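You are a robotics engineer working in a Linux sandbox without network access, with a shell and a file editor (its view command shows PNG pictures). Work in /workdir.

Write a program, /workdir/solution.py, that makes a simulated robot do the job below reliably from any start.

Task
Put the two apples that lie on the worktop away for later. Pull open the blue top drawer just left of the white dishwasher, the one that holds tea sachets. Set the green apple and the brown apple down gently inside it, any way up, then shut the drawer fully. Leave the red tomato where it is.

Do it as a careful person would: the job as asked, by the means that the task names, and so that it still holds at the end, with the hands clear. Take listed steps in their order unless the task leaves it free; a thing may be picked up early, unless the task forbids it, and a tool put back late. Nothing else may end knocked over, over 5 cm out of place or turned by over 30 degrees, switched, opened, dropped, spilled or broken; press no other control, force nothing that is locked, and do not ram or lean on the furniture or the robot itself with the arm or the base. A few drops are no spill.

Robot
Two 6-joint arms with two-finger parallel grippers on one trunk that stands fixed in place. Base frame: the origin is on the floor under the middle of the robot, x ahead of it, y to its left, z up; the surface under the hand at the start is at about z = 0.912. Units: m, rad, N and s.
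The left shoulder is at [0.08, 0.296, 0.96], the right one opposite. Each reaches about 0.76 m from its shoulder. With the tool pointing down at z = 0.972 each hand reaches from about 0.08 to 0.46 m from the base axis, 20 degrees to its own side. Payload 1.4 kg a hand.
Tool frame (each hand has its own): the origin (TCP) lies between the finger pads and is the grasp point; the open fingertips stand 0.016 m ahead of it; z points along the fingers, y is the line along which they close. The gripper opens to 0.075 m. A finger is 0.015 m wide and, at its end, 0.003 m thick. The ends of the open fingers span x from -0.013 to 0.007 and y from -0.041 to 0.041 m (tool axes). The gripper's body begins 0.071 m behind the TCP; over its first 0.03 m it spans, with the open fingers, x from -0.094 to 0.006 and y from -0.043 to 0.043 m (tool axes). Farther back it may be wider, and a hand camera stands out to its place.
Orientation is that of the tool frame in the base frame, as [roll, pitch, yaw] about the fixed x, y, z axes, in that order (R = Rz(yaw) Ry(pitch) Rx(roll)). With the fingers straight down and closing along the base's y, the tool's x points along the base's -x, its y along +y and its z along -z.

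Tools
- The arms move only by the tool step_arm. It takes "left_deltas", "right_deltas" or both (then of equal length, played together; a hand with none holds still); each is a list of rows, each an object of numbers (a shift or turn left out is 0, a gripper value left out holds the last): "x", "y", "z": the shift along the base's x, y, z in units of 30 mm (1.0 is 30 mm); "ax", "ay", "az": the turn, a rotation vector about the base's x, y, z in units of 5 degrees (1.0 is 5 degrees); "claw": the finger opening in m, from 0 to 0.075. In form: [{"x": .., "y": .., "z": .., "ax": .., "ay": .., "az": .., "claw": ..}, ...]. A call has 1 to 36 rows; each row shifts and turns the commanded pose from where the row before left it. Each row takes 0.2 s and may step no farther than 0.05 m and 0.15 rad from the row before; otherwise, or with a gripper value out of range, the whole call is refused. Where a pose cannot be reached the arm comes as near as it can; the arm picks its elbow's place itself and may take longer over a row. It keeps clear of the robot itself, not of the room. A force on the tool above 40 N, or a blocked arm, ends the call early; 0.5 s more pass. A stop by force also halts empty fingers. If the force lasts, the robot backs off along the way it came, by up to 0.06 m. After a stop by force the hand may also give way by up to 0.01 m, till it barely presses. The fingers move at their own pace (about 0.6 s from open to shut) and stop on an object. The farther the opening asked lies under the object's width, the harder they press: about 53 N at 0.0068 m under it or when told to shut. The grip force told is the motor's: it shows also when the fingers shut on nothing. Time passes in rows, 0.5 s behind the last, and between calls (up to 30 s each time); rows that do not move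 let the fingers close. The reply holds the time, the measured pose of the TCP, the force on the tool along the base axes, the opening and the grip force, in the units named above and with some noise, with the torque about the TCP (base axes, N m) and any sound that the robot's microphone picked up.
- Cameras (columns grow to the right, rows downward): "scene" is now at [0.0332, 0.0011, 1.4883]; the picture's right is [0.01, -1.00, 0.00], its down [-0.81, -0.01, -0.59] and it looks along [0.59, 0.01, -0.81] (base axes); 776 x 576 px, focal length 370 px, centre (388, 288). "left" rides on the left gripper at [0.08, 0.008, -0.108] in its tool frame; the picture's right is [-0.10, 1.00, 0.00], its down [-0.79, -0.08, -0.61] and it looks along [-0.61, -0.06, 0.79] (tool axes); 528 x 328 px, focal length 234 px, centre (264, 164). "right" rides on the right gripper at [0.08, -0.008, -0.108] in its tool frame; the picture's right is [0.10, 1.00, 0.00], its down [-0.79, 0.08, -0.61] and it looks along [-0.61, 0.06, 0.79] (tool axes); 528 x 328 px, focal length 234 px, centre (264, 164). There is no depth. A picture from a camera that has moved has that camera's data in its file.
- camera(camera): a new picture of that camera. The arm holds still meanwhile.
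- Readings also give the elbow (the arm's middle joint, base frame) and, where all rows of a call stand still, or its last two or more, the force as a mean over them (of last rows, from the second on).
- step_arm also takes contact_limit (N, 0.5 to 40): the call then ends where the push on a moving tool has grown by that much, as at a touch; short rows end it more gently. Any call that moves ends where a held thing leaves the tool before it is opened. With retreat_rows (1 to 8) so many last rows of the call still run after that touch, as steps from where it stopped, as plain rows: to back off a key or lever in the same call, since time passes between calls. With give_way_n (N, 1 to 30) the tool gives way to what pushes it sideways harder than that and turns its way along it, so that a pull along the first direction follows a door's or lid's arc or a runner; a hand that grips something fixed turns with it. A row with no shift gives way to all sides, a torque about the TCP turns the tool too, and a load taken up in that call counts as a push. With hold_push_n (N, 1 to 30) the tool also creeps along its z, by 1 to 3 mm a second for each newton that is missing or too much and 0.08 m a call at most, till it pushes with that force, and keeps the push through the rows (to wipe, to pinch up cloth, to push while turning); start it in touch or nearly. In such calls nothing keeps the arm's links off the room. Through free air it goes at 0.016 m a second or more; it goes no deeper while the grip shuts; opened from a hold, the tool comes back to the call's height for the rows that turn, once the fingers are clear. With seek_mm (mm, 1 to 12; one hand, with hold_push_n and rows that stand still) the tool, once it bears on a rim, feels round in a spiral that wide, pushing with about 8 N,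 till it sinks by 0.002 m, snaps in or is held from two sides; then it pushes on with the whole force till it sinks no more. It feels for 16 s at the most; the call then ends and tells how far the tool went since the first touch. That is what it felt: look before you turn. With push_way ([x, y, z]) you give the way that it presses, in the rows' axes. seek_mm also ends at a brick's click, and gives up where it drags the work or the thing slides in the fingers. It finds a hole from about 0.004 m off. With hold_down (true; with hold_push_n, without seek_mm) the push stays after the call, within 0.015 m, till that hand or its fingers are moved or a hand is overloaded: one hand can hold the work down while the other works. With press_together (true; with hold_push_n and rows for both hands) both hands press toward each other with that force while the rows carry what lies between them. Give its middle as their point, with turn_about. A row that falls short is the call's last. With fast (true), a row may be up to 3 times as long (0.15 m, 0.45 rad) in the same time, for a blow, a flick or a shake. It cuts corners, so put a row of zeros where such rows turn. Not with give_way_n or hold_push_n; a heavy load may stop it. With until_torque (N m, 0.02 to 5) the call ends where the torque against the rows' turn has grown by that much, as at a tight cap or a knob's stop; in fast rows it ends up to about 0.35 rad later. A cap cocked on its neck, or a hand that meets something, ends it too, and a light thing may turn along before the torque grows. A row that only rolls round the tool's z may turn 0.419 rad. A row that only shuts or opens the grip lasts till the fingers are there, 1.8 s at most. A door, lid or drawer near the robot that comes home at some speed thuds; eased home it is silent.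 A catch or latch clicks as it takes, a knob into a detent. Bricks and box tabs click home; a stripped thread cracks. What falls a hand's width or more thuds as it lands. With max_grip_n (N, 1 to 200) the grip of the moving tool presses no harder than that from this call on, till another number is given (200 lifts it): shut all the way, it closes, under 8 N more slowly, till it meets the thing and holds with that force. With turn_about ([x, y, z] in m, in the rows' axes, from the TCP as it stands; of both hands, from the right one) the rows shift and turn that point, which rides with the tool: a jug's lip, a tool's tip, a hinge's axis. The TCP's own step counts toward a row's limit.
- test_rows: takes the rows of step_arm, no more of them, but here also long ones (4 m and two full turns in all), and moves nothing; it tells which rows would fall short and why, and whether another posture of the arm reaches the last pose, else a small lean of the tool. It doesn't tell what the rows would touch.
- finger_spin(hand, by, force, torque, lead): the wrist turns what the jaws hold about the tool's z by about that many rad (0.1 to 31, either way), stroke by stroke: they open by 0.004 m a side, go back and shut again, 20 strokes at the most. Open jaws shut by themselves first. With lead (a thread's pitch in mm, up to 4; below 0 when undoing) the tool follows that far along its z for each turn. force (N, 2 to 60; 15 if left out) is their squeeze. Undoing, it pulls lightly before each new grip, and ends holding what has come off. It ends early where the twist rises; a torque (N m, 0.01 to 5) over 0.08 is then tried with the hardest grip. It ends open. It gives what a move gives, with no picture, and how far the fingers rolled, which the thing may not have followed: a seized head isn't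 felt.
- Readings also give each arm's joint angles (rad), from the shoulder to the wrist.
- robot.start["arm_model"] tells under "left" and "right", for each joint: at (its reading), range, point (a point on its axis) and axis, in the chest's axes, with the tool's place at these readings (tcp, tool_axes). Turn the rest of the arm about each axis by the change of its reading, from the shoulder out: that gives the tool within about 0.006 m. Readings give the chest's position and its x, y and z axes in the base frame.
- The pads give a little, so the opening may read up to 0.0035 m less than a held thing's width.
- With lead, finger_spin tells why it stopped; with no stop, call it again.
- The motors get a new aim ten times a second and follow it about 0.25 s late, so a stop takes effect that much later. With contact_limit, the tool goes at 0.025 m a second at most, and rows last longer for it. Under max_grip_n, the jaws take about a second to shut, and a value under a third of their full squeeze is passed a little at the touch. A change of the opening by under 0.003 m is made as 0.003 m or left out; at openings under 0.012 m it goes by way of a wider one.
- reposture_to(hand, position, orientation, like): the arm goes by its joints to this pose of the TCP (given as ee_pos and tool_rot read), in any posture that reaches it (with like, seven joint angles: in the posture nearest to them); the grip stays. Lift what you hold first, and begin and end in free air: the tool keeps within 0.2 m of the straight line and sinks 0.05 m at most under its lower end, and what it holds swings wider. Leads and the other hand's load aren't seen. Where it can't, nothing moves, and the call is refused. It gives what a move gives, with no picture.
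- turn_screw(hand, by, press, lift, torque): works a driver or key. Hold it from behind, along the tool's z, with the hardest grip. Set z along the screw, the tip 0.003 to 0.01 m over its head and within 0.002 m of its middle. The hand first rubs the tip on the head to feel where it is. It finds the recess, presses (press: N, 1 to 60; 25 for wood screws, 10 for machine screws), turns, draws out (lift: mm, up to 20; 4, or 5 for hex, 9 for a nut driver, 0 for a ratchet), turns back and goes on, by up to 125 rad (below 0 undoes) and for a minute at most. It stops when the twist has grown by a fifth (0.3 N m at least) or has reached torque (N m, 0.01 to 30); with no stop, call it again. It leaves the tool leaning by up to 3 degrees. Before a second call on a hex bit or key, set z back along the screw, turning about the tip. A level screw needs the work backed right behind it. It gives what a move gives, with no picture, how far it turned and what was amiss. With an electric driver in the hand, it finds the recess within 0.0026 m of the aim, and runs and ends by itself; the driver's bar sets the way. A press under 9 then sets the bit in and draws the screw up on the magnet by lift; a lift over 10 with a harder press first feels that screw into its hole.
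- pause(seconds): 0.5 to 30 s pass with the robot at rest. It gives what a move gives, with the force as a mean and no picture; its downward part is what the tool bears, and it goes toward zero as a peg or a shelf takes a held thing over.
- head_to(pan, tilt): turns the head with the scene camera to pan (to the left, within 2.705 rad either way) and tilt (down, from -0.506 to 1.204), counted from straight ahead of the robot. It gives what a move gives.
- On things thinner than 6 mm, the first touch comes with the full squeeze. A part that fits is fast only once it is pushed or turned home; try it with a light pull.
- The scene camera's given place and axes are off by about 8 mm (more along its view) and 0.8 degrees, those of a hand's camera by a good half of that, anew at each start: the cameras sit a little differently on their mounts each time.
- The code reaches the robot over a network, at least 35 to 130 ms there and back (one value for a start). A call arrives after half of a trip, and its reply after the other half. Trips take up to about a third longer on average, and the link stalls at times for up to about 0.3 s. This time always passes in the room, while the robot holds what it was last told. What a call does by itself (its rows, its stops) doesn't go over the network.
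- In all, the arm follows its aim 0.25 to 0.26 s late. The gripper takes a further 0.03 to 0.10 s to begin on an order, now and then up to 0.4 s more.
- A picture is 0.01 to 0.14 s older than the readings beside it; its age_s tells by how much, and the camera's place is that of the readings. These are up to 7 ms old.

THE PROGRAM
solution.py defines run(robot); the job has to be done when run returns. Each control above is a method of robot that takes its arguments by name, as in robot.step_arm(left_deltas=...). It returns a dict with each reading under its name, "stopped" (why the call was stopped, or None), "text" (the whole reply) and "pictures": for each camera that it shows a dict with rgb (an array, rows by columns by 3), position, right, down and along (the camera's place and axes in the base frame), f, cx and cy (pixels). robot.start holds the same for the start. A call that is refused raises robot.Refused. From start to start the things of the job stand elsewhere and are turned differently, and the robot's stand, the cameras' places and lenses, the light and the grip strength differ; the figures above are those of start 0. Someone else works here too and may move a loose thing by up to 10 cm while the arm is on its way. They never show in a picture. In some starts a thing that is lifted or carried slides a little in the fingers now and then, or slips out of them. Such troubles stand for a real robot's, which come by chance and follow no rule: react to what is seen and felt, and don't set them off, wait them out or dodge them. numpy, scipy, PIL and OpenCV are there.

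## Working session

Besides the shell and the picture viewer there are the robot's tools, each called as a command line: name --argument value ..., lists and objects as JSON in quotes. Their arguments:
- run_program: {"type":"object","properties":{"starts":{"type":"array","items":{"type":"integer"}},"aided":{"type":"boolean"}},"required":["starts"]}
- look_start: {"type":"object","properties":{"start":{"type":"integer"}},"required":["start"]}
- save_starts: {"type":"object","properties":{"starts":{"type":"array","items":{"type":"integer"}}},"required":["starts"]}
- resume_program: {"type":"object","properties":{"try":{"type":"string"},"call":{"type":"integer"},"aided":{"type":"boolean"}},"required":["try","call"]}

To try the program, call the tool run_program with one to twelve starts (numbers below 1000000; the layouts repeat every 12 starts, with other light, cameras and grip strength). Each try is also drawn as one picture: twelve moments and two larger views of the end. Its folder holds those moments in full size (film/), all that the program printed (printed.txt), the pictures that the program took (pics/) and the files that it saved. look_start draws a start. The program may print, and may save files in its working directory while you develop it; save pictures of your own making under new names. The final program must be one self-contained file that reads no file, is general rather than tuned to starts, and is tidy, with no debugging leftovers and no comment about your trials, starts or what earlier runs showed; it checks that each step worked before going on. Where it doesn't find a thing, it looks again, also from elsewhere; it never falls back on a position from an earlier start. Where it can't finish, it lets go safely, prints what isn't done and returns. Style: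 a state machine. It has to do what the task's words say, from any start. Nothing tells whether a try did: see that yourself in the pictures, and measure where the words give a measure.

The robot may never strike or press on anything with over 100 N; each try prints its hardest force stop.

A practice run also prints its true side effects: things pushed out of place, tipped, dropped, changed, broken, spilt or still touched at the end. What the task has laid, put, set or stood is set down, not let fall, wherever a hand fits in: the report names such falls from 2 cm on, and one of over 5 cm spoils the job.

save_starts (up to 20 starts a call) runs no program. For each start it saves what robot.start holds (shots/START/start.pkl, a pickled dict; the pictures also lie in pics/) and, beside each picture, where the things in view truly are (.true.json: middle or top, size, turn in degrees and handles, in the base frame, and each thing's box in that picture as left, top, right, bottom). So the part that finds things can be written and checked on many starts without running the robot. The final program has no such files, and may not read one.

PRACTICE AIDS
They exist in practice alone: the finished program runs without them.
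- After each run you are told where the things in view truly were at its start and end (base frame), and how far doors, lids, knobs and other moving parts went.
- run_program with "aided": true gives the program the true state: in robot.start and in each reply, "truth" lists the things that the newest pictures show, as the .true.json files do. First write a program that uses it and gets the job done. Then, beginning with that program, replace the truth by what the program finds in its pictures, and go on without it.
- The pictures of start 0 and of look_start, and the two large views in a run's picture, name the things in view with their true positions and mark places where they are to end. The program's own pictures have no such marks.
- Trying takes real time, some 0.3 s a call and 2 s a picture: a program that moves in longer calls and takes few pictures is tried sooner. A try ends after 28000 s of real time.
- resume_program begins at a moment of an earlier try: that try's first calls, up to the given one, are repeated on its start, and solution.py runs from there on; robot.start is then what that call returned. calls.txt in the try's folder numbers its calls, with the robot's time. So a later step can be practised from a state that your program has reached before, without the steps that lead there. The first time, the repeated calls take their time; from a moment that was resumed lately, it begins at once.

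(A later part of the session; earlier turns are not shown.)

```bash
cd /workdir && cat runs/026_start103/log.txt | cut -c1-220 | tail -120; ls runs/026_start103 runs/026_start103/pics | head -80
```

```text
80 release<set_down t110 r 1 at [-0.1316 -0.0387  0.7817] cmd [0.1 0.  8. ] got [ 0.6 -0.4  0.3] F [ -0. -12.   2.] w 0.0629 28.4   
81 release<set_down t112 r 1 at [-0.1316 -0.0386  0.7822] cmd [0. 0. 0.] got [0.1 0.1 0.5] F [-1. -0. -0.] w 0.0749 0.2   
82 set_down t113 r 2 at [-0.1321 -0.0403  0.7856] cmd [ 0.2  0.  15. ] got [-0.5 -1.8  3.6] F [-1.  1. -2.] w 0.0749 0.0   
83 set_down t115 r 6 at [-0.1334 -0.0512  0.8339] cmd [ 0.1 -9.7 55.6] got [ -0.7 -11.   48.5] F [ 1.  4. -2.] w 0.0749 0.0   
84 set_down t117 r 8 at [-0.1338 -0.0679  0.9446] cmd [ -0.4 -19.8 104. ] got [  1.  -16.5 110.6] F [ 2. 14.  2.] w 0.0749 0.1   
    route (([-0.8, -0.3,  1.4,  1.1, -0. , -0. ]), 0.047, '') 1.9s
85 travel<park<look t124 r 22 at [ 0.1127 -0.6806  1.2124] cmd [ 241.9 -600.7  259.1] got [ 241.1 -599.7  265.9] F [2. 0. 5.] w 0.0749 0.0   
86 look camera scene [('toaste', [-0.066, 0.001, 0.771]), ('greeni', [-0.129, -0.04, 0.779]), ('russet', [0.199, -0.55, 0.94])]
    drawer_gap (None, (0.24863513)) 0.0s
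    drawer_opening ((0.27799999999999975), (0.27899999999999975)) 0.0s
    fruit_on_worktop {'brown apple': ([ 0.1998, -0.5503,  0.9439]), 'tomato': ([ 0.368, -0.428,  0.933])} 0.2s
    apples_in_drawer ({'green apple': ([-0.129, -0.042,  0.783])}, [1.0, 0.48]) 0.2s
88 look camera scene [('toaste', [-0.066, 0.001, 0.771]), ('greeni', [-0.129, -0.04, 0.779]), ('russet', [0.199, -0.55, 0.94])]
    drawer_gap (None, (0.1864379)) 0.0s
    drawer_opening ((0.27899999999999975), (0.27799999999999975)) 0.0s
    fruit_on_worktop {'brown apple': ([ 0.2   , -0.5519,  0.944 ]), 'tomato': ([ 0.368, -0.428,  0.933])} 0.3s
    apples_in_drawer ({'green apple': ([-0.127, -0.042,  0.783])}, [1.0, 0.49]) 0.2s
90 look camera scene [('toaste', [-0.066, 0.001, 0.771]), ('greeni', [-0.129, -0.04, 0.779]), ('russet', [0.199, -0.55, 0.94])]
    drawer_gap (None, (0.20546593)) 0.1s
    drawer_opening ((0.27799999999999975), (0.27899999999999975)) 0.0s
    fruit_on_worktop {'brown apple': ([ 0.1997, -0.55  ,  0.9439]), 'tomato': ([ 0.362, -0.428,  0.933])} 0.3s
    apples_in_drawer ({'green apple': ([-0.126, -0.039,  0.783])}, [1.0, 0.55]) 0.2s
92 look camera scene [('toaste', [-0.066, 0.001, 0.771]), ('greeni', [-0.129, -0.04, 0.779]), ('russet', [0.199, -0.55, 0.94])]
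    drawer_gap (None, (0.25443667)) 0.1s
    drawer_opening ((0.27799999999999975), (0.27799999999999975)) 0.0s
    fruit_on_worktop {'brown apple': ([ 0.2   , -0.5519,  0.944 ]), 'tomato': ([ 0.368, -0.428,  0.933])} 0.3s
    apples_in_drawer ({'green apple': ([-0.126, -0.042,  0.783])}, [1.0, 0.5]) 0.2s
    route (([-0.18, -0.09,  1.43,  1.33, -0.  ,  0.01]), 0.06, '') 0.0s
94 travel<search t135 r 8 at [ 0.0537 -0.5017  1.1128] cmd [ -61.5  171.2 -102.1] got [-59.6 171.7 -97.5] F [-0. -1.  0.] w 0.0749 0.1   
95 search camera scene [('toaste', [-0.066, 0.001, 0.771]), ('greeni', [-0.129, -0.04, 0.779]), ('russet', [0.199, -0.55, 0.94])]
    drawer_gap (None, (0.24806067)) 0.1s
    drawer_opening ((0.27799999999999975), (0.27799999999999975)) 0.0s
    fruit_on_worktop {'brown apple': ([ 0.2002, -0.5516,  0.9439])} 0.3s
    apples_in_drawer ({'green apple': ([-0.129, -0.042,  0.783])}, [1.0, 0.51]) 0.2s
96 search camera right [('toaste', [-0.066, 0.001, 0.771]), ('greeni', [-0.129, -0.04, 0.779]), ('russet', [0.199, -0.55, 0.94])]
    hand_mounting (([4.3449, 2.7435, 8.2045]), (0.85)) 0.3s
    fruit_on_worktop {'brown apple': ([ 0.2004, -0.5422,  0.9437]), 'tomato': ([ 0.368, -0.416,  0.933])} 0.2s
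    route (([-0.8, -0.3,  1.4,  1.1,  0. ,  0. ]), 0.06, '') 0.0s
97 travel<park<search t139 r 7 at [ 0.1115 -0.682   1.1975] cmd [  60.5 -171.7   91. ] got [  58.3 -172.2   83.2] F [ 0.  2. -1.] w 0.0749 0.0   
    drawer_spot ('left', ([-0.031,  0.   ,  0.783]), (0.02)) 1.3s
    drawer_spot ('right', ([-0.051, -0.06 ,  0.783]), (0.0)) 1.2s
    relay_spot ('right', ([ 0.08 , -0.3  ,  0.944]), (0.031)) 2.3s
98 pick t144 r 1 at [ 0.1115 -0.6825  1.1979] cmd [0. 0. 0.] got [ 0.1 -0.5  0.4] F [-0.  1. -2.] w 0.0749 0.2   
    route (([-0.47,  0.35,  1.17,  1.43, -0.13,  1.29]), 0.046, '') 0.1s
99 travel<pick t147 r 11 at [ 0.1754 -0.535   1.0432] cmd [  63.   142.8 -156.3] got [  61.7  141.5 -151.2] F [-5. -4. -4.] w 0.0749 0.0   
100 pick t148 r 1 at [ 0.178  -0.5329  1.037 ] cmd [ 1.3  1.3 -5.1] got [ 2.6  2.  -6. ] F [-4. -1. -3.] w 0.0749 0.0   
101 pick camera scene [('toaste', [-0.066, 0.001, 0.771]), ('greeni', [-0.129, -0.04, 0.779]), ('russet', [0.199, -0.55, 0.94])]
    fruit_on_worktop {'brown apple': ([ 0.2   , -0.5509,  0.9439])} 0.2s
102 sight_apple<pick camera right [('toaste', [-0.066, 0.001, 0.771]), ('greeni', [-0.129, -0.04, 0.779]), ('russet', [0.199, -0.55, 0.94])]
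    hand_mounting (([3.8402, 2.585 , 9.9461]), (1.0)) 0.2s
    apple_near (([ 0.2043, -0.5517,  0.9388]), ([-0.0112, -0.006 ,  0.1026]), ([0.76, 0.94, 0.79, 0.76, 0.  , 0.78])) 0.1s
    calibrate right [  4. -10.  -5.] -> [ 6. -9. -3.] [ 0.   1.  -0.4 -2.5  0.3 -0. ] [-1. -0. -0.] [0.03, 0.03, 0.0025]
103 pick t151 r 5 at [ 0.1928 -0.5429  0.9845] cmd [ 12.7 -11.5 -57.6] got [ 13.   -9.8 -54.1] F [2. 2. 2.] w 0.0749 0.1   
104 pick t152 r 1 at [ 0.1927 -0.5447  0.9797] cmd [-0.3 -1.7 -3.5] got [-0.1 -1.8 -4.7] F [5. 3. 2.] w 0.0749 0.1   
105 sight_apple<pick camera right [('toaste', [-0.066, 0.001, 0.771]), ('greeni', [-0.129, -0.04, 0.779]), ('russet', [0.199, -0.55, 0.94])]
    hand_mounting (([4.1228, 3.0433, 9.9449]), (1.0)) 0.2s
    apple_near (([ 0.2049, -0.5535,  0.943 ]), ([-0.0069, -0.0017,  0.039 ]), ([0.7 , 0.88, 0.74, 0.73, 0.  , 0.7 ])) 0.2s
    calibrate right [  5. -11.  -1.] -> [  4. -11.  -1.] [ 0.   1.  -0.4 -2.2  0.2 -0.2] [-1. -0. -1.] [0.03, 0.03, 0.0025]
106 pick t153 r 2 at [ 0.1957 -0.5477  0.9619] cmd [  4.2  -3.8 -18.3] got [  3.5  -3.5 -17.1] F [2. 1. 1.] w 0.0749 0.1   
107 sight_apple<pick camera right [('toaste', [-0.066, 0.001, 0.771]), ('greeni', [-0.129, -0.04, 0.779]), ('russet', [0.199, -0.55, 0.94])]
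    hand_mounting (([ 3.9658,  2.3647, 10.0206]), (1.0)) 0.1s
    apple_near (([ 0.204 , -0.5535,  0.9428]), ([-0.0058,  0.0001,  0.0209]), ([0.7 , 0.94, 0.78, 0.67, 0.  , 0.72])) 0.1s
    calibrate right [  4. -11.  -1.] -> [  4. -11.  -1.] [ 0.   1.  -0.4 -2.2  0.2 -0.2] [-1. -0. -1.] [0.03, 0.03, 0.0025]
108 pick t155 r 3 at [ 0.2023 -0.5494  0.9424] cmd [  6.1  -1.9 -21.9] got [  6.7  -1.9 -19.4] F [0. 1. 1.] w 0.0749 0.1   
109 pick t156 r 1 at [ 0.2016 -0.5497  0.9408] cmd [0. 0. 0.] got [-0.7 -0.3 -1.5] F [-3. -1.  1.] w 0.0626 28.5 {'max_grip_n': 30}  
110 pick t158 r 4 at [ 0.1961 -0.5507  0.9657] cmd [-2.5  0.9 34.9] got [-5.4 -0.8 25.2] F [-3. -1. -3.] w 0.0626 28.1   
111 pick t159 r 2 at [ 0.1989 -0.5503  0.9731] cmd [2.9 1.7 9.7] got [2.8 0.6 7.2] F [ 3.  2. -2.] w 0.0626 28.0   
112 sight_held_apple<carry camera right [('toaste', [-0.066, 0.001, 0.771]), ('greeni', [-0.129, -0.04, 0.779]), ('russet', [0.199, -0.55, 0.972])]
    hand_mounting (([ 3.9232,  2.2755, 10.9885]), (0.7666666666666667)) 0.2s
    apple_near (([ 0.2024, -0.5533,  0.9747]), ([-0.0047,  0.0014, -0.0005]), ([0.71, 0.89, 0.71, 0.71, 0.  , 0.73])) 0.2s
113 carry camera scene [('toaste', [-0.066, 0.001, 0.771]), ('greeni', [-0.129, -0.04, 0.779]), ('russet', [0.199, -0.55, 0.972])]
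    fruit_on_worktop {'brown apple': ([ 0.2345, -0.5509,  0.944 ]), 'tomato': ([ 0.362, -0.428,  0.933])} 0.3s
    route (([ 0.1 ,  0.61,  1.04,  1.28, -0.05,  0.99]), 0.03, [[199, -550, 973], [189, -496, 975], [171, -443, 976], [146, -392, 977], [113, -344, 977], [73, -301, 977]]) 0.0s
114 carry t163 r 15 at [ 0.0762 -0.3018  0.9842] cmd [-121.4  244.2    2.8] got [-118.6  243.4   10.1] F [-7. -9. -6.] w 0.0626 28.3   
115 carry t164 r 1 at [ 0.0744 -0.3009  0.98  ] cmd [-2.8  0.9 -7.3] got [-1.8  0.9 -4.1] F [1. 1. 1.] w 0.0626 28.5   
116 sight_held_apple<set_down camera right [('toaste', [-0.066, 0.001, 0.771]), ('greeni', [-0.129, -0.04, 0.779]), ('russet', [0.081, -0.301, 0.979])]
    hand_mounting (([ 3.8765,  2.1129, 10.8085]), (0.7)) 0.3s
    apple_near (([ 0.0798, -0.3005,  0.9813]), ([-0.0054,  0.0011, -0.0001]), ([0.91, 0.95, 0.98, 1.  , 0.06, 0.93])) 0.2s
117 set_down t166 r 2 at [ 0.0734 -0.3016  0.9629] cmd [ -0.9   0.4 -12.6] got [ -1.2  -0.8 -17. ] F [3. 1. 2.] w 0.0626 28.2   
118 set_down t167 r 2 at [ 0.0737 -0.3001  0.9511] cmd [  0.6   0.5 -12. ] got [  0.3   1.4 -11.8] F [2. 1. 1.] w 0.0626 28.6   
119 lower<set_down t168 r 1 at [ 0.0738 -0.3     0.9463] cmd [-0. -0. -5.] got [ 0.1  0.1 -4.8] F [1. 1. 0.] w 0.0626 28.4   
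120 lower<set_down t168 r 1 at [ 0.0739 -0.3     0.9415] cmd [-0. -0. -5.] got [ 0.   0.  -4.8] F [4. 2. 2.] w 0.0626 28.6   
121 lower<set_down t169 r 1 at [ 0.0739 -0.3     0.9413] cmd [-0. -0. -5.] got [ 0.   0.  -0.2] F [4. 4. 4.] w 0.0626 28.9   
122 lower<set_down t170 r 1 at [ 0.0738 -0.3     0.9411] cmd [-0. -0. -5.] got [-0.1 -0.1 -0.3] F [4. 4. 5.] w 0.0626 28.3   
123 lower<set_down t171 r 1 at [ 0.0742 -0.3005  0.941 ] cmd [-0. -0. -5.] got [ 0.4 -0.4 -0.2] F [5. 6. 7.] w 0.0626 28.2   
124 release<set_down t172 r 1 at [ 0.0739 -0.3003  0.9412] cmd [0.1 0.  8. ] got [-0.4  0.2  0.2] F [-3. -4.  0.] w 0.0626 28.5   
125 release<set_down t174 r 1 at [ 0.0747 -0.3009  0.9412] cmd [0. 0. 0.] got [ 0.8 -0.6  0. ] F [-0.  0. -1.] w 0.0746 0.1   
126 set_down t174 r 2 at [ 0.0747 -0.2983  0.9519] cmd [ 0.1  0.1 15. ] got [ 0.1  2.7 10.7] F [-3. -5. -1.] w 0.0746 0.1   
127 set_down t176 r 5 at [ 0.0701 -0.3038  1.001 ] cmd [-3.3 -5.2 49.3] got [-4.3 -5.2 49.3] F [-3. -6. -2.] w 0.0746 0.1   
128 set_down t177 r 1 at [ 0.0706 -0.3025  1.0128] cmd [ 1.   1.2 11.2] got [ 0.6  1.3 11.9] F [-7. -9. -6.] w 0.0746 0.0   
    route (([-0.8, -0.3,  1.4,  1.1, -0. ,  0. ]), 0.007, '') 0.4s
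129 travel<park<look t181 r 14 at [ 0.1124 -0.6794  1.2031] cmd [  42.  -367.8  190. ] got [  40.1 -365.8  186.7] F [-1.  1. -0.] w 0.0746 0.0   
130 look camera scene [('toaste', [-0.066, 0.001, 0.771]), ('greeni', [-0.129, -0.04, 0.779]), ('russet', [0.079, -0.301, 0.94])]
    drawer_gap (None, (0.25527522)) 0.0s
    drawer_opening ((0.27799999999999975), (0.27799999999999975)) 0.0s
    fruit_on_worktop {'brown apple': ([ 0.0791, -0.3021,  0.9438]), 'tomato': ([ 0.362, -0.428,  0.933])} 0.3s
    apples_in_drawer ({'green apple': ([-0.126, -0.042,  0.783]), 'brown apple': ([-0.189, -0.024,  0.783])}, [1.0, 0.58]) 0.2s
131 slide<push_drawer t183 l 5 at [-0.226  -0.0269  0.7807] cmd [60.6 -0.6  0.3] got [55.7 -1.8 -0.1] F [-7. -2.  5.] w 0.009 52.1   
132 slide<push_drawer t185 l 5 at [-0.166  -0.0258  0.7807] cmd [60.4 -0.2  0.2] got [60.4  1.2  0.3] F [-5. -1.  4.] w 0.009 52.1   
133 slide<push_drawer t186 l 5 at [-0.1065 -0.0262  0.7807] cmd [60.3 -0.3  0.4] got [59.7 -0.7  0.4] F [-8. -2.  4.] w 0.0088 52.7   
134 slide<push_drawer t188 l 5 at [-0.0469 -0.026   0.7808] cmd [60.2 -0.1  0.4] got [59.8  0.1  0.5] F [-8. -2.  5.] w 0.0088 51.6   
135 slide<push_drawer t189 l 2 at [-0.0288 -0.0261  0.7813] cmd [18.6 -0.   0.1] got [18.2 -0.1  0.7] F [-9. -2.  4.] w 0.0088 52.6   
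136 slide<push_drawer t190 l 3 at [-0.0152 -0.0264  0.7813] cmd [12.  -0.   0.1] got [13.6 -0.3  0.1] F [-4. -1.  2.] w 0.0088 51.9   
137 slide<push_drawer t191 l 1 at [-0.0068 -0.0276  0.7817] cmd [ 4. -0.  0.] got [ 8.4 -1.2  0.5] F [-4. -0.  0.] w 0.009 52.1   
138 slide<push_drawer t192 l 1 at [-0.0038 -0.0266  0.7818] cmd [ 4. -0.  0.] got [3.  1.  0.2] F [-2.  0. -1.] w 0.0088 51.8   
139 slide<push_drawer t193 l 1 at [-0.0027 -0.0265  0.7816] cmd [ 4. -0.  0.] got [ 1.1  0.1 -0.3] F [-7. -2.  2.] w 0.009 51.7   
140 slide<push_drawer t194 l 1 at [-0.0023 -0.0265  0.781 ] cmd [ 4. -0.  0.] got [ 0.6 -0.  -0.7] F [-12.  -3.   6.] w 0.009 52.4   
141 slide<push_drawer t194 l 1 at [-0.0021 -0.0264  0.7807] cmd [ 4. -0.  0.] got [ 0.4  0.1 -0.4] F [-16.  -5.   8.] w 0.009 51.7   
142 slide<push_drawer t195 l 1 at [-0.0017 -0.0264  0.7801] cmd [ 4. -0.  0.] got [ 0.5  0.1 -0.7] F [-22.  -8.  11.] w 0.0088 51.7   
143 slide<push_drawer t196 l 1 at [-0.0016 -0.0259  0.7807] cmd [-5.  0. -0.] got [0.1 0.5 0.6] F [-6. -2.  6.] w 0.0088 52.0   
144 let_go_of_handle<push_drawer t197 l 1 at [-0.0012 -0.0246  0.7787] cmd [0. 0. 0.] got [ 0.4  1.3 -2. ] F [-5. -2.  4.] w 0.0275 0.0   
145 let_go_of_handle<push_drawer t199 l 6 at [-0.0196 -0.048   0.795 ] cmd [-20.5 -24.7  28.2] got [-18.5 -23.7  16.4] F [ 7.  1. -3.] w 0.0278 0.0   
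146 let_go_of_handle<push_drawer t200 l 2 at [-0.0212 -0.0492  0.807 ] cmd [-2.  -1.1 11.8] got [-1.6 -1.2 11.9] F [ 2.  1. -3.] w 0.0278 0.0   
    route (([-0.4,  0. ,  2.2,  0. ,  0. ,  0. ]), 0.015, '') 0.1s
147 travel<park<look t203 l 12 at [-0.2155 -0.0812  0.9481] cmd [-199.2  -28.2  131. ] got [-194.  -29.  140.] F [5. 1. 0.] w 0.0278 0.0   
148 look camera scene [('toaste', [0.211, 0.001, 0.771]), ('russet', [0.079, -0.301, 0.94])]
    drawer_gap ((-4.336808689942018e-18), (0.9423968)) 0.1s
    fruit_on_worktop {'brown apple': ([ 0.0791, -0.3017,  0.9438]), 'tomato': ([ 0.368, -0.428,  0.933])} 0.3s
    apples_in_drawer ({}, [1.0, 0.58]) 0.0s
PRINT done: both apples are in the shut drawer
runs/026_start103:
calls.txt
film
film.png
log.txt
pics
pics.pkl
printed.txt
solution.py

runs/026_start103/pics:
000_left.json
000_left.png
000_right.json
000_right.png
000_scene.json
000_scene.png
002_scene.json
002_scene.png
004_scene.json
004_scene.png
006_scene.json
006_scene.png
012_scene.json
012_scene.png
014_scene.json
014_scene.png
016_scene.json
016_scene.png
018_scene.json
018_scene.png
024_left.json
024_left.png
030_left.json
030_left.png
041_scene.json
041_scene.png
049_scene.json
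049_scene.png
051_scene.json
051_scene.png
053_scene.json
053_scene.png
055_scene.json
055_scene.png
061_scene.json
061_scene.png
062_right.json
062_right.png
066_right.json
066_right.png
070_right.json
070_right.png
076_right.json
076_right.png
077_scene.json
077_scene.png
081_right.json
081_right.png
101_scene.json
101_scene.png
103_scene.json
103_scene.png
105_scene.json
105_scene.png
107_scene.json
107_scene.png
110_scene.json
110_scene.png
111_right.json
111_right.png
117_scene.json
117_scene.png
118_right.json
118_right.png
121_right.json
121_right.png
123_right.json
123_right.png
129_right.json
```

```bash
cd /workdir && sed -n 300,362p src/e_job.py; cat src/c_things.py
```

```text
            raise Trouble(f"the {self.task} is not where it was")
        return seen

    def sight_held_apple(self):
        """Checks the grip, and notes where the apple sits between the fingers."""
        self.check_grip()
        tcp, axes = self.rig.pose(self.hand)
        seen = apple_near(self.rig.hand_picture(self.hand), self.kitchen, self.task, tcp + axes @ self.held, 0.025)
        if seen is not None:
            slid = (seen - tcp) @ axes * [1, 0, 1] - self.held
            self.held = self.held + slid * max(0.5, 1 - 0.003 / norm(slid))

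    def check_grip(self):
        if self.rig.width(self.hand) < LEAST_APPLE_WIDTH:
            raise Trouble(f"the {self.task} is not in the fingers")

    def lower(self, most):
        """Lowers the held apple in short steps till the hand sinks no more. Gives the height of its middle."""
        hand = self.hand
        heights, forces = [self.rig.pose(hand)[0][2]], [self.rig.force(hand)[2]]
        while heights[0] - heights[-1] < most:
            stopped = self.rig.shift(hand, -0.005 * UP)
            self.check_grip()
            tcp, axes = self.rig.pose(hand)
            heights.append(tcp[2])
            forces.append(self.rig.force(hand)[2])
            stalled = len(heights) > 3 and heights[-4] - heights[-1] < 0.004
            borne = len(heights) > 2 and heights[-3] - heights[-1] < 0.004 and forces[-1] - min(forces) > 12
            if stopped or stalled or borne:
                return tcp[2] + axes[2] @ self.held
        raise Trouble(f"nothing bears the {self.task}")

    def release(self):
        self.rig.shift(self.hand, 0.008 * UP)
        self.rig.claw(self.hand, OPEN)
        self.holding = False

    # ---- the states

    def survey(self):
        """Finds the kitchen, and plans the pull."""
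        pictures = []
        for views in SURVEY_VIEWS:
            for view in views:
                self.rig.head_to(*view)
                pictures.append(self.rig.head_picture())
            kitchen, error, share = find_kitchen(pictures)
            if share > 0.6:
                break
        else:
            raise Trouble("the kitchen was not recognised")
        pulls = [Pull(Space(arm, kitchen, None, [])) for arm in self.rig.arms.values()]
        self.pull = max(pulls, key=lambda pull: pull.length)
        if self.pull.length <= LEAST_PULL:
            raise Trouble("neither arm can pull the drawer far enough")
        self.kitchen, self.rig.mounting["scene"] = kitchen, error
        way = kitchen.to_base([0.05, -0.3, WORKTOP]) - HEAD
        self.gaze = np.array([np.arctan2(way[1], way[0]), np.arctan2(-way[2], np.hypot(*way[:2]))])
        self.rig.head_to(*self.gaze)
        return self.look

    def look(self):
        """Clears the view and looks; for an apple that does not show, again with the head turned."""


# ------------------------------------------------------------------- a hand camera's mounting error

# The two outline curves of a finger as its hand's camera sees them (tool frame, y counted from the pad).
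FINGER_OUTLINE = (
    ((-0.0092, 0.0, 0.012), (-0.0156, 0.0, 0.005), (-0.0249, 0.0, -0.008), (-0.0325, 0.0, -0.02)),
    ((0.006, 0.0023, 0.012), (0.006, 0.0042, 0.002), (0.006, 0.0068, -0.012), (0.006, 0.0125, -0.026)),
)


def finger_curves(width):
    """The four outline curves of a hand's fingers in its tool frame."""
    curves = np.array([np.vstack([line(a, b, 6)[:-1] for a, b in zip(corners, corners[1:])])
                       for corners in FINGER_OUTLINE]) + [0, width / 2, 0]
    return np.vstack([curves, curves * [1, -1, 1]])


def hand_mounting(picture, tcp, axes, width):
    """Fits a hand camera's mounting error to the outline of the fingers; also gives the share that fits."""
    curves = tcp + finger_curves(width) @ axes.T
    image = picture.colours()
    across = np.arange(-0.009, 0.0091, 0.001)
    shifts = np.stack(grid(across, across, np.arange(-0.012, 0.0121, 0.003)), -1)
    pixels = picture.project(curves - (shifts @ picture.axes.T)[:, None, None])
    rise = rise_across(image, pixels, curve_normals(pixels))
    error = np.concatenate([shifts[np.tanh(rise / 0.3).mean((1, 2)).argmax()], np.zeros(3)])
    for reach in (3, 2):
        pixels = picture.project(curves, error)
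        normals = curve_normals(pixels).reshape(-1, 2)
        found, rise = steepest(image, pixels.reshape(-1, 2), normals, reach)
        good = rise > 0.1

        def misfit(values):
            return ((picture.project(curves.reshape(-1, 3), values) - found) * normals).sum(-1)[good]

        error = least_squares(lambda v: np.concatenate([tolerant(misfit(v) * 4 / reach), 2.5 * v / MOUNTING_SPREAD]),
                              error, x_scale=0.01, max_nfev=25).x
    return error, (abs(misfit(error)) < 0.8).sum() / len(good)


# ------------------------------------------------------------------------------------- finding fruit

APPLES = ("green apple", "brown apple")
TOMATO = "tomato"
# For each fruit: the range of its log(red / green) against the worktop's, its radius and its middle's height.
FRUIT = {
    "green apple": (-0.45, 0.03, APPLE_RADIUS, APPLE_MIDDLE),
    "brown apple": (0.08, 0.6, APPLE_RADIUS, APPLE_MIDDLE),
    TOMATO: (0.7, 4.0, 0.025, 0.021),
}
BARE_WORKTOP = (0.036, 0.59, -0.79, 0.25)
USUAL_WORKTOP_COLOUR = np.array([125.0, 117.0, 104.0])


def in_view(picture, kitchen, points):
    """Which points lie in the picture and are not hidden by the worktop's edge, as from a camera below it."""
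    eye, places = kitchen.from_base(picture.position), kitchen.from_base(points)
    part = (WORKTOP_EDGE - eye[0]) / (places[..., 0] - eye[0] + 1e-9)
    sunk = (part > 0) & (part < 1) & (eye[2] + part * (places[..., 2] - eye[2]) < WORKTOP + 0.004)
    return picture.inside(picture.project(points)) & ~sunk


def balanced(picture, kitchen):
    """The picture's colours divided by the colour of the bare worktop."""
    d, l = grid(np.arange(0.06, 0.5, 0.015), np.arange(-0.75, -0.05, 0.015))
    points = kitchen.to_base(np.stack([d, l, WORKTOP + 0 * d], -1))
    points = points[picture.shows(points)]
    if len(points) < 200 or picture.position[2] < WORKTOP + 0.05:
        return (picture.rgb + 6) / USUAL_WORKTOP_COLOUR
    seen = sample(picture.rgb, picture.project(points)) + 6
    hue = np.median(seen / seen.mean(-1, keepdims=True), 0)
    return (picture.rgb + 6) / (hue * np.median(seen.mean(-1)))


def fruit_likeness(colours, name):
    """1 where a pixel has the fruit's colour, 0 where it has not."""
    red, green, blue = np.moveaxis(np.log(colours), -1, 0)
    low, high = FRUIT[name][:2]
    hue = np.clip(np.minimum(red - green - low, high - red + green) / 0.08 + 0.5, 0, 1)
    return hue * np.clip(((red + green) / 2 - blue - 0.2) / 0.2, 0, 1)


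def rim_points(picture, middles, radius, count):
    """Points round the outlines that balls with these middles have in the picture."""
    ways = middles - picture.position
    far = norm(ways, axis=-1, keepdims=True)
    first = unit(np.cross(picture.axes[:, 1], ways))
    second = np.cross(unit(ways), first)
    angles = np.arange(count)[:, None] * 2 * np.pi / count
    rim = np.cos(angles) * first[..., None, :] + np.sin(angles) * second[..., None, :]
    return middles[..., None, :] + rim * (radius / np.sqrt(1 - (radius / far) ** 2))[..., None]


def mean_on_circle(picture, image, middles, radius, count):
    pixels = picture.project(rim_points(picture, middles, radius, count))
    return (sample(image, pixels) * picture.inside(pixels, 0)).mean(-1)


def disc_mean(picture, image, middles, radius):
    return (mean_on_circle(picture, image, middles, 0.4 * radius, 6)
            + 2 * mean_on_circle(picture, image, middles, 0.8 * radius, 12)) / 3


def outline_strength(picture, image, middles):
    """How much of an apple's outline (up to 1) shows as an edge round each of the middles."""
    pixels = picture.project(rim_points(picture, middles, APPLE_RADIUS, 24))
    rise = rise_across(image, pixels, unit(pixels.mean(-2, keepdims=True) - pixels))
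    return np.tanh(rise / 0.25).mean(-1)


def colour_contrasts(colours):
    red, green, blue = np.moveaxis(np.log(colours + 0.05), -1, 0)
    return np.stack([red - green, (red + green) / 2 - blue, 0.4 * green], -1)


def fit_outline(picture, kitchen, image, start, spread):
    """Fits an apple to the outline within about `spread` of `start`; also gives the share of the outline that fits.

    An apple is a ball but for its flat top, which is left out."""
    middle = start
    for part in (0.2, 0.1, 0.06):
        rim = rim_points(picture, middle, APPLE_RADIUS, 72)
        pixels = picture.project(rim[(rim[:, 2] < middle[2] + 0.023) & in_view(picture, kitchen, rim)])
        if len(pixels) < 15:
            return start, 0.0
        inward = picture.project(middle) - pixels
        size = norm(inward, axis=-1).mean()
        found, rise = steepest(image, pixels, unit(inward), max(part * size, 2))
        rays = picture.ray(found[rise > 0.06])

        def misfit(place):
            return norm(np.cross(place - picture.position, rays), axis=-1) - APPLE_RADIUS

        middle = least_squares(lambda v: np.append(tolerant(misfit(v) / (0.012 * part)), (v - start) / spread),
                               middle, x_scale=0.01, max_nfev=25).x
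    return middle, (abs(misfit(middle)) < max(0.0012, APPLE_RADIUS / size)).sum() / len(pixels)


def fruit_on_worktop(picture, kitchen):
    """The middles (base frame) of the fruit that the head camera sees on the worktop."""
    colours = balanced(picture, kitchen)
    rays = picture.ray(np.stack(np.meshgrid(*map(np.arange, picture.size)), -1))
    far = (WORKTOP - picture.position[2]) / np.minimum(rays[..., 2:], -1e-3)
    ground = kitchen.from_base(picture.position + far * rays)
    bare = box_distance(ground, BARE_WORKTOP + (0.0, 2.0)) < 0
    d, l = grid(np.arange(0.02, 0.52, 0.006), np.arange(-0.8, 0.1, 0.006))
    found = {}
    for name, (_, _, radius, height) in FRUIT.items():
        middles = np.stack([d, l, WORKTOP + height + 0 * d], -1)
        free = np.min([box_distance(middles, FURNITURE[part]) for part in ("microwave", "toaster")], 0) > 0.025
        middles, likeness = kitchen.to_base(middles[free]), fruit_likeness(colours, name) * bare
        score = disc_mean(picture, likeness, middles, radius) - mean_on_circle(picture, likeness, middles, 1.2 * radius, 16)
        if score.max() > 0.5:
            found[name] = middles[score.argmax()]
            if name in APPLES:
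                found[name] = fit_outline(picture, kitchen, colour_contrasts(colours), found[name], [0.03, 0.03, 0.0003])[0]
    return found


def apples_in_drawer(picture, opening, first_picture, first_opening, kitchen):
    """The middles of the apples that have come into the drawer since the first picture of it."""
    d, l = grid(np.arange(INSIDE_FRONT - opening + 0.026, 0.03, 0.003), np.arange(-0.081, 0.082, 0.003))
    if not len(d):
        return {}
    middles = kitchen.to_base(np.stack([d, l, INSIDE_FLOOR + APPLE_MIDDLE + 0 * d], -1))
    corners = kitchen.to_base(np.stack(grid([0.05, 0.3], [-0.1, 0.1], [INSIDE_FLOOR]), -1))
    warp = cv2.getPerspectiveTransform(np.float32(first_picture.project(corners - first_opening * kitchen.inward)),
                                       np.float32(picture.project(corners - opening * kitchen.inward)))
    image = picture.colours()
    change = image - cv2.warpPerspective(first_picture.colours(), warp, image.shape[1::-1])
    change = np.clip((norm(change - np.median(change, (0, 1)), axis=-1) - 0.15) / 0.25, 0, 1)
    colours, outline = balanced(picture, kitchen), outline_strength(picture, image, middles)
    found = {}
    apples_in_drawer.score = []  # DEV
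    for name in APPLES:
        likeness = change * fruit_likeness(colours, name)
        score = outline * (disc_mean(picture, likeness, middles, APPLE_RADIUS)
                           - 0.7 * mean_on_circle(picture, likeness, middles, 1.25 * APPLE_RADIUS, 16))
        apples_in_drawer.score.append(round(float(score.max()), 2))  # DEV
        if score.max() > 0.55:
            found[name] = middles[score.argmax()]
    return found


def apple_near(picture, kitchen, name, expected, reach):
    """The middle of the apple that a hand's camera sees within `reach` of where it is expected, or None."""
    colours = balanced(picture, kitchen)
    likeness, contrasts = fruit_likeness(colours, name), colour_contrasts(colours)
    sight = unit(expected - picture.position)
    spread = reach / 3 * (np.eye(3) - 0.6 * np.outer(sight, sight))

    def fit(tries, blur):
        middles, image = expected + tries @ spread, blur * cv2.GaussianBlur(contrasts, (0, 0), blur)
        rim = rim_points(picture, middles, APPLE_RADIUS, 24)
        shown, pixels = in_view(picture, kitchen, rim), picture.project(rim)
        outward = pixels - pixels.mean(-2, keepdims=True)
        deep, within, beyond = (sample(likeness, pixels + part * outward) for part in (-0.4, -0.12, 0.1))
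        outline = np.tanh(rise_across(image, pixels, unit(outward)) / 0.3)
        apple_near.parts = np.stack([deep, within, beyond, outline], -1).mean(1)  # DEV
        score = 0.2 * deep + 0.25 * within - 0.3 * beyond + 0.55 * outline
        return ((score * shown).sum(-1) + 1) / (shown.sum(-1) + 2)

    best, score = evolve(fit, 3, np.geomspace(4, 1.3, 7), 250)
    middle, share = fit_outline(picture, kitchen, contrasts, expected + best @ spread, 0.002)
    apple_near.score = np.round([score, share, *apple_near.parts.mean(0)], 2)  # DEV
    return middle if score > 0.6 and share > 0.4 and norm(middle - expected) < reach else None


# -------------------------------------------------------------------------------- finding the drawer

def bar_points(l):
    """Points on the middle line of the handle's wavy bar, from the handle's middle, in the kitchen's axes."""
    part = np.asarray(l) / BAR_HALF
    return np.stack([0.0044 * part ** 2, l, 0.0153 * part - 0.0167 * part ** 3], -1)


def front_marks(across):
    """Pairs of points astride the outlines of the handle and the drawer's front, counted from the handle's middle.

    Also gives which pairs belong to the bar, to the front's top and to its other edges, as weights."""
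    bar, ends = bar_points(np.linspace(-0.048, 0.048, 11)), np.repeat([-1, 1], 2)
    pairs = [(bar, bar + side * 0.008 * across) for side in (-1, 1)]
    pairs.append([bar_points(ends * (BAR_HALF + beyond)) for beyond in (-0.004, 0.004)])
    top, side = FRONT_TOP - 0.0035, FRONT_HALF - 0.001
    for first, last, count, way in (((FRONT + 0.01, -0.1, top), (FRONT + 0.01, 0.1, top), 12, across),
                                    ((FRONT, -side, FRONT_BOTTOM), (FRONT, side, FRONT_BOTTOM), 8, -across),
                                    ((FRONT, -side, 0.74), (FRONT, -side, 0.82), 4, np.array([0, -1, 0]))):
        edge = line(first, last, count) - HANDLE
        pairs.append((edge + 0.003 * way, edge - 0.003 * way))
    parts = np.eye(3)[np.repeat([0, 0, 0, 1, 2, 2], [len(pair[0]) for pair in pairs])]
    return np.concatenate(pairs, 1), parts / parts.sum(0)


def finger_mask(picture, tcp, axes, width):
    """1 where the hand's own fingers are in its camera's picture."""
    mask = np.zeros(picture.rgb.shape[:2], np.uint8)
    spheres = hand_spheres(width)
    for side in (-1, 1):
        outer = spheres[(side * spheres[:, 1] > 0) & (spheres[:, 2] > -0.07), :3]
        corners = np.vstack([outer + [0, side * 0.003, 0.002], outer * [1, 0, 1] + [0, side * (width / 2 - 0.001), 0]])
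        cv2.fillConvexPoly(mask, cv2.convexHull(np.int32(picture.project(tcp + corners @ axes.T))), 1)
    return mask


def front_seen(picture, kitchen, hand, handle, doubt):
    """The shift and the turn about `handle` that bring the drawer's front to where a hand's camera sees it, or None.

    `hand` holds the TCP, the tool axes and the opening of the fingers. The search takes that pose to be off mostly
    by a turn of the wrist, by `doubt` times the usual."""
    warmth = picture.warmth()
    image = np.stack([np.clip((warmth - np.percentile(warmth, 12) - 0.1) / 0.3, 0, 1), picture.brightness()], -1)
    hidden = finger_mask(picture, *hand)
    tcp, (_, closing, ahead) = hand[0], hand[1].T
    marks, parts = front_marks(np.sign(closing[2]) * closing @ kitchen.axes)
    spread = doubt * np.diag([0.009] * 3 + [0.06] * 3)
    spread[3:, :3] = np.cross(spread[3:, 3:], handle - tcp + 0.24 * ahead)

    def fit(tries, blur):
        shifts, turns = np.hsplit(tries @ spread, 2)
        pixels = picture.project(handle + shifts[:, None, None] + marks @ (kitchen.axes.T @ turn(-turns))[:, None])
        shown = (picture.inside(pixels) & (sample(hidden, pixels) == 0)).all(1)
        values = sample(cv2.GaussianBlur(image, (0, 0), blur), pixels)
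        warmer, brighter = np.moveaxis(values[:, 0] - values[:, 1], -1, 0)
        bar, top, rest = (np.where(shown, np.tanh(1.5 * warmer + 0.7 * abs(brighter)), 0.25) @ parts).T
        return 0.4 * bar + 0.2 * top + 0.2 * rest + 0.2 * np.minimum(bar, top)

    best, score = evolve(fit, 6, np.geomspace(4, 1, 20), 1500)
    front_seen.score = round(score, 2)  # DEV
    return np.split(best @ spread, 2) if score > 0.55 else None


def drawer_opening(picture, kitchen):
    """How far the drawer stands open in a picture of the head camera, or None if it is not seen."""
    image = picture.warmth()
    openings = np.arange(-0.01, 0.35, 0.001)
    pulled = -openings[:, None, None] * kitchen.inward
    back = FRONT + 0.015
    score = 0
    for first, last, across, least in (
            ((FRONT, -0.13, FRONT_BOTTOM), (FRONT, 0.13, FRONT_BOTTOM), -UP, -1),
            ((back, -FRONT_HALF, 0.735), (back, -FRONT_HALF, 0.82), kitchen.inward, -1),
            ((back, -0.11, FRONT_TOP), (back, 0.11, FRONT_TOP), kitchen.inward, 0.02)):
        points = kitchen.to_base(line(first, last, 16)) + pulled
        rise = rise_across(image, *edge_normals(picture, points, across))
        score = score + (np.tanh(rise / 0.4) * picture.shows(points)).mean(1) * (openings > least)
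    drawer_opening.score = score.max()  # DEV
    return openings[score.argmax()] if score.max() > 0.5 else None


def drawer_gap(picture, shut_picture, kitchen):
    """How far the handle stands out from its place in the picture of the shut drawer; None if not within 0.03."""
    l, z = grid(np.arange(-0.06, 0.061, 0.002), np.arange(-0.014, 0.0141, 0.002))
    patch = kitchen.to_base(HANDLE + np.stack([0.004 + 0 * l, l, z], -1))
    patch = patch[picture.shows(patch) & shut_picture.shows(patch)]
    if len(patch) < len(l) / 3:
        return None

    def pattern(source, points):
        image = source.colours()
        values = sample(image - cv2.GaussianBlur(image, (0, 0), 4), source.project(points))
        return unit((values - values.mean(-2, keepdims=True)).reshape(values.shape[:-2] + (-1,)))

    gaps = np.arange(-0.005, 0.03, 0.0005)
    likeness = pattern(picture, patch - gaps[:, None, None] * kitchen.inward) @ pattern(shut_picture, patch)
    drawer_gap.score = likeness.max()  # DEV
    return gaps[likeness.argmax()] if likeness.max() > 0.62 else None
```

```bash
cd /workdir && ls runs/026_start103/pics | grep scene.png | tail -5; grep -h "apples_in_drawer" runs/02[456]_*/log.txt | sed 's/.*}, //' | sort | uniq -c | sort -k1 -n | tail -70
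```

```text
110_scene.png
117_scene.png
130_scene.png
149_scene.png
169_scene.png
      1 [0.04, 0.07]) 0.2s
      1 [0.06, 0.13]) 0.2s
      1 [0.13, 0.15]) 0.2s
      1 [0.15, 0.14]) 0.2s
      1 [0.16, 0.16]) 0.2s
      1 [0.17, 0.16]) 0.2s
      1 [0.19, 0.21]) 0.2s
      1 [0.2, 0.18]) 0.1s
      1 [0.31, 0.26]) 0.2s
      1 [0.71, 0.75]) 0.0s
      1 [0.71, 0.75]) 0.2s
      1 [0.73, 0.23]) 0.2s
      1 [0.75, 0.23]) 0.2s
      1 [0.79, 0.38]) 0.2s
      1 [0.81, 0.39]) 0.2s
      1 [0.82, 0.64]) 0.0s
      1 [0.82, 0.64]) 0.1s
      1 [0.82, 0.6]) 0.0s
      1 [0.82, 0.6]) 0.2s
      1 [0.85, 0.34]) 0.2s
      1 [0.85, 0.39]) 0.2s
      1 [0.97, 0.43]) 0.2s
      1 [0.98, 0.34]) 0.1s
      1 [0.99, 0.32]) 0.3s
      1 [0.99, 0.39]) 0.2s
      1 [0.99, 0.42]) 0.2s
      1 [0.99, 0.46]) 0.2s
      1 [0.99, 0.4]) 0.2s
      1 [0.99, 0.68]) 0.0s
      1 [0.99, 0.68]) 0.2s
      1 [0.99, 0.76]) 0.0s
      1 [0.99, 0.76]) 0.2s
      1 [0.99, 0.88]) 0.0s
      1 [0.99, 0.88]) 0.2s
      1 [1.0, 0.35]) 0.3s
      1 [1.0, 0.36]) 0.2s
      1 [1.0, 0.37]) 0.3s
      1 [1.0, 0.45]) 0.2s
      1 [1.0, 0.48]) 0.2s
      1 [1.0, 0.49]) 0.2s
      1 [1.0, 0.51]) 0.2s
      1 [1.0, 0.52]) 0.1s
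      1 [1.0, 0.52]) 0.2s
      1 [1.0, 0.55]) 0.2s
      1 [1.0, 0.58]) 0.0s
      1 [1.0, 0.58]) 0.2s
      1 [1.0, 0.5]) 0.2s
      1 [1.0, 0.63]) 0.0s
      1 [1.0, 0.63]) 0.3s
      1 [1.0, 0.67]) 0.0s
      1 [1.0, 0.67]) 0.2s
      1 [1.0, 0.75]) 0.0s
      1 [1.0, 0.75]) 0.2s
      1 [1.0, 0.78]) 0.0s
      1 [1.0, 0.78]) 0.2s
      1 [1.0, 0.82]) 0.0s
      1 [1.0, 0.82]) 0.3s
      1 [1.0, 0.86]) 0.0s
      1 [1.0, 0.86]) 0.2s
      2 [0.99, 0.44]) 0.2s
      2 [1.0, 0.35]) 0.2s
      2 [1.0, 0.38]) 0.2s
```

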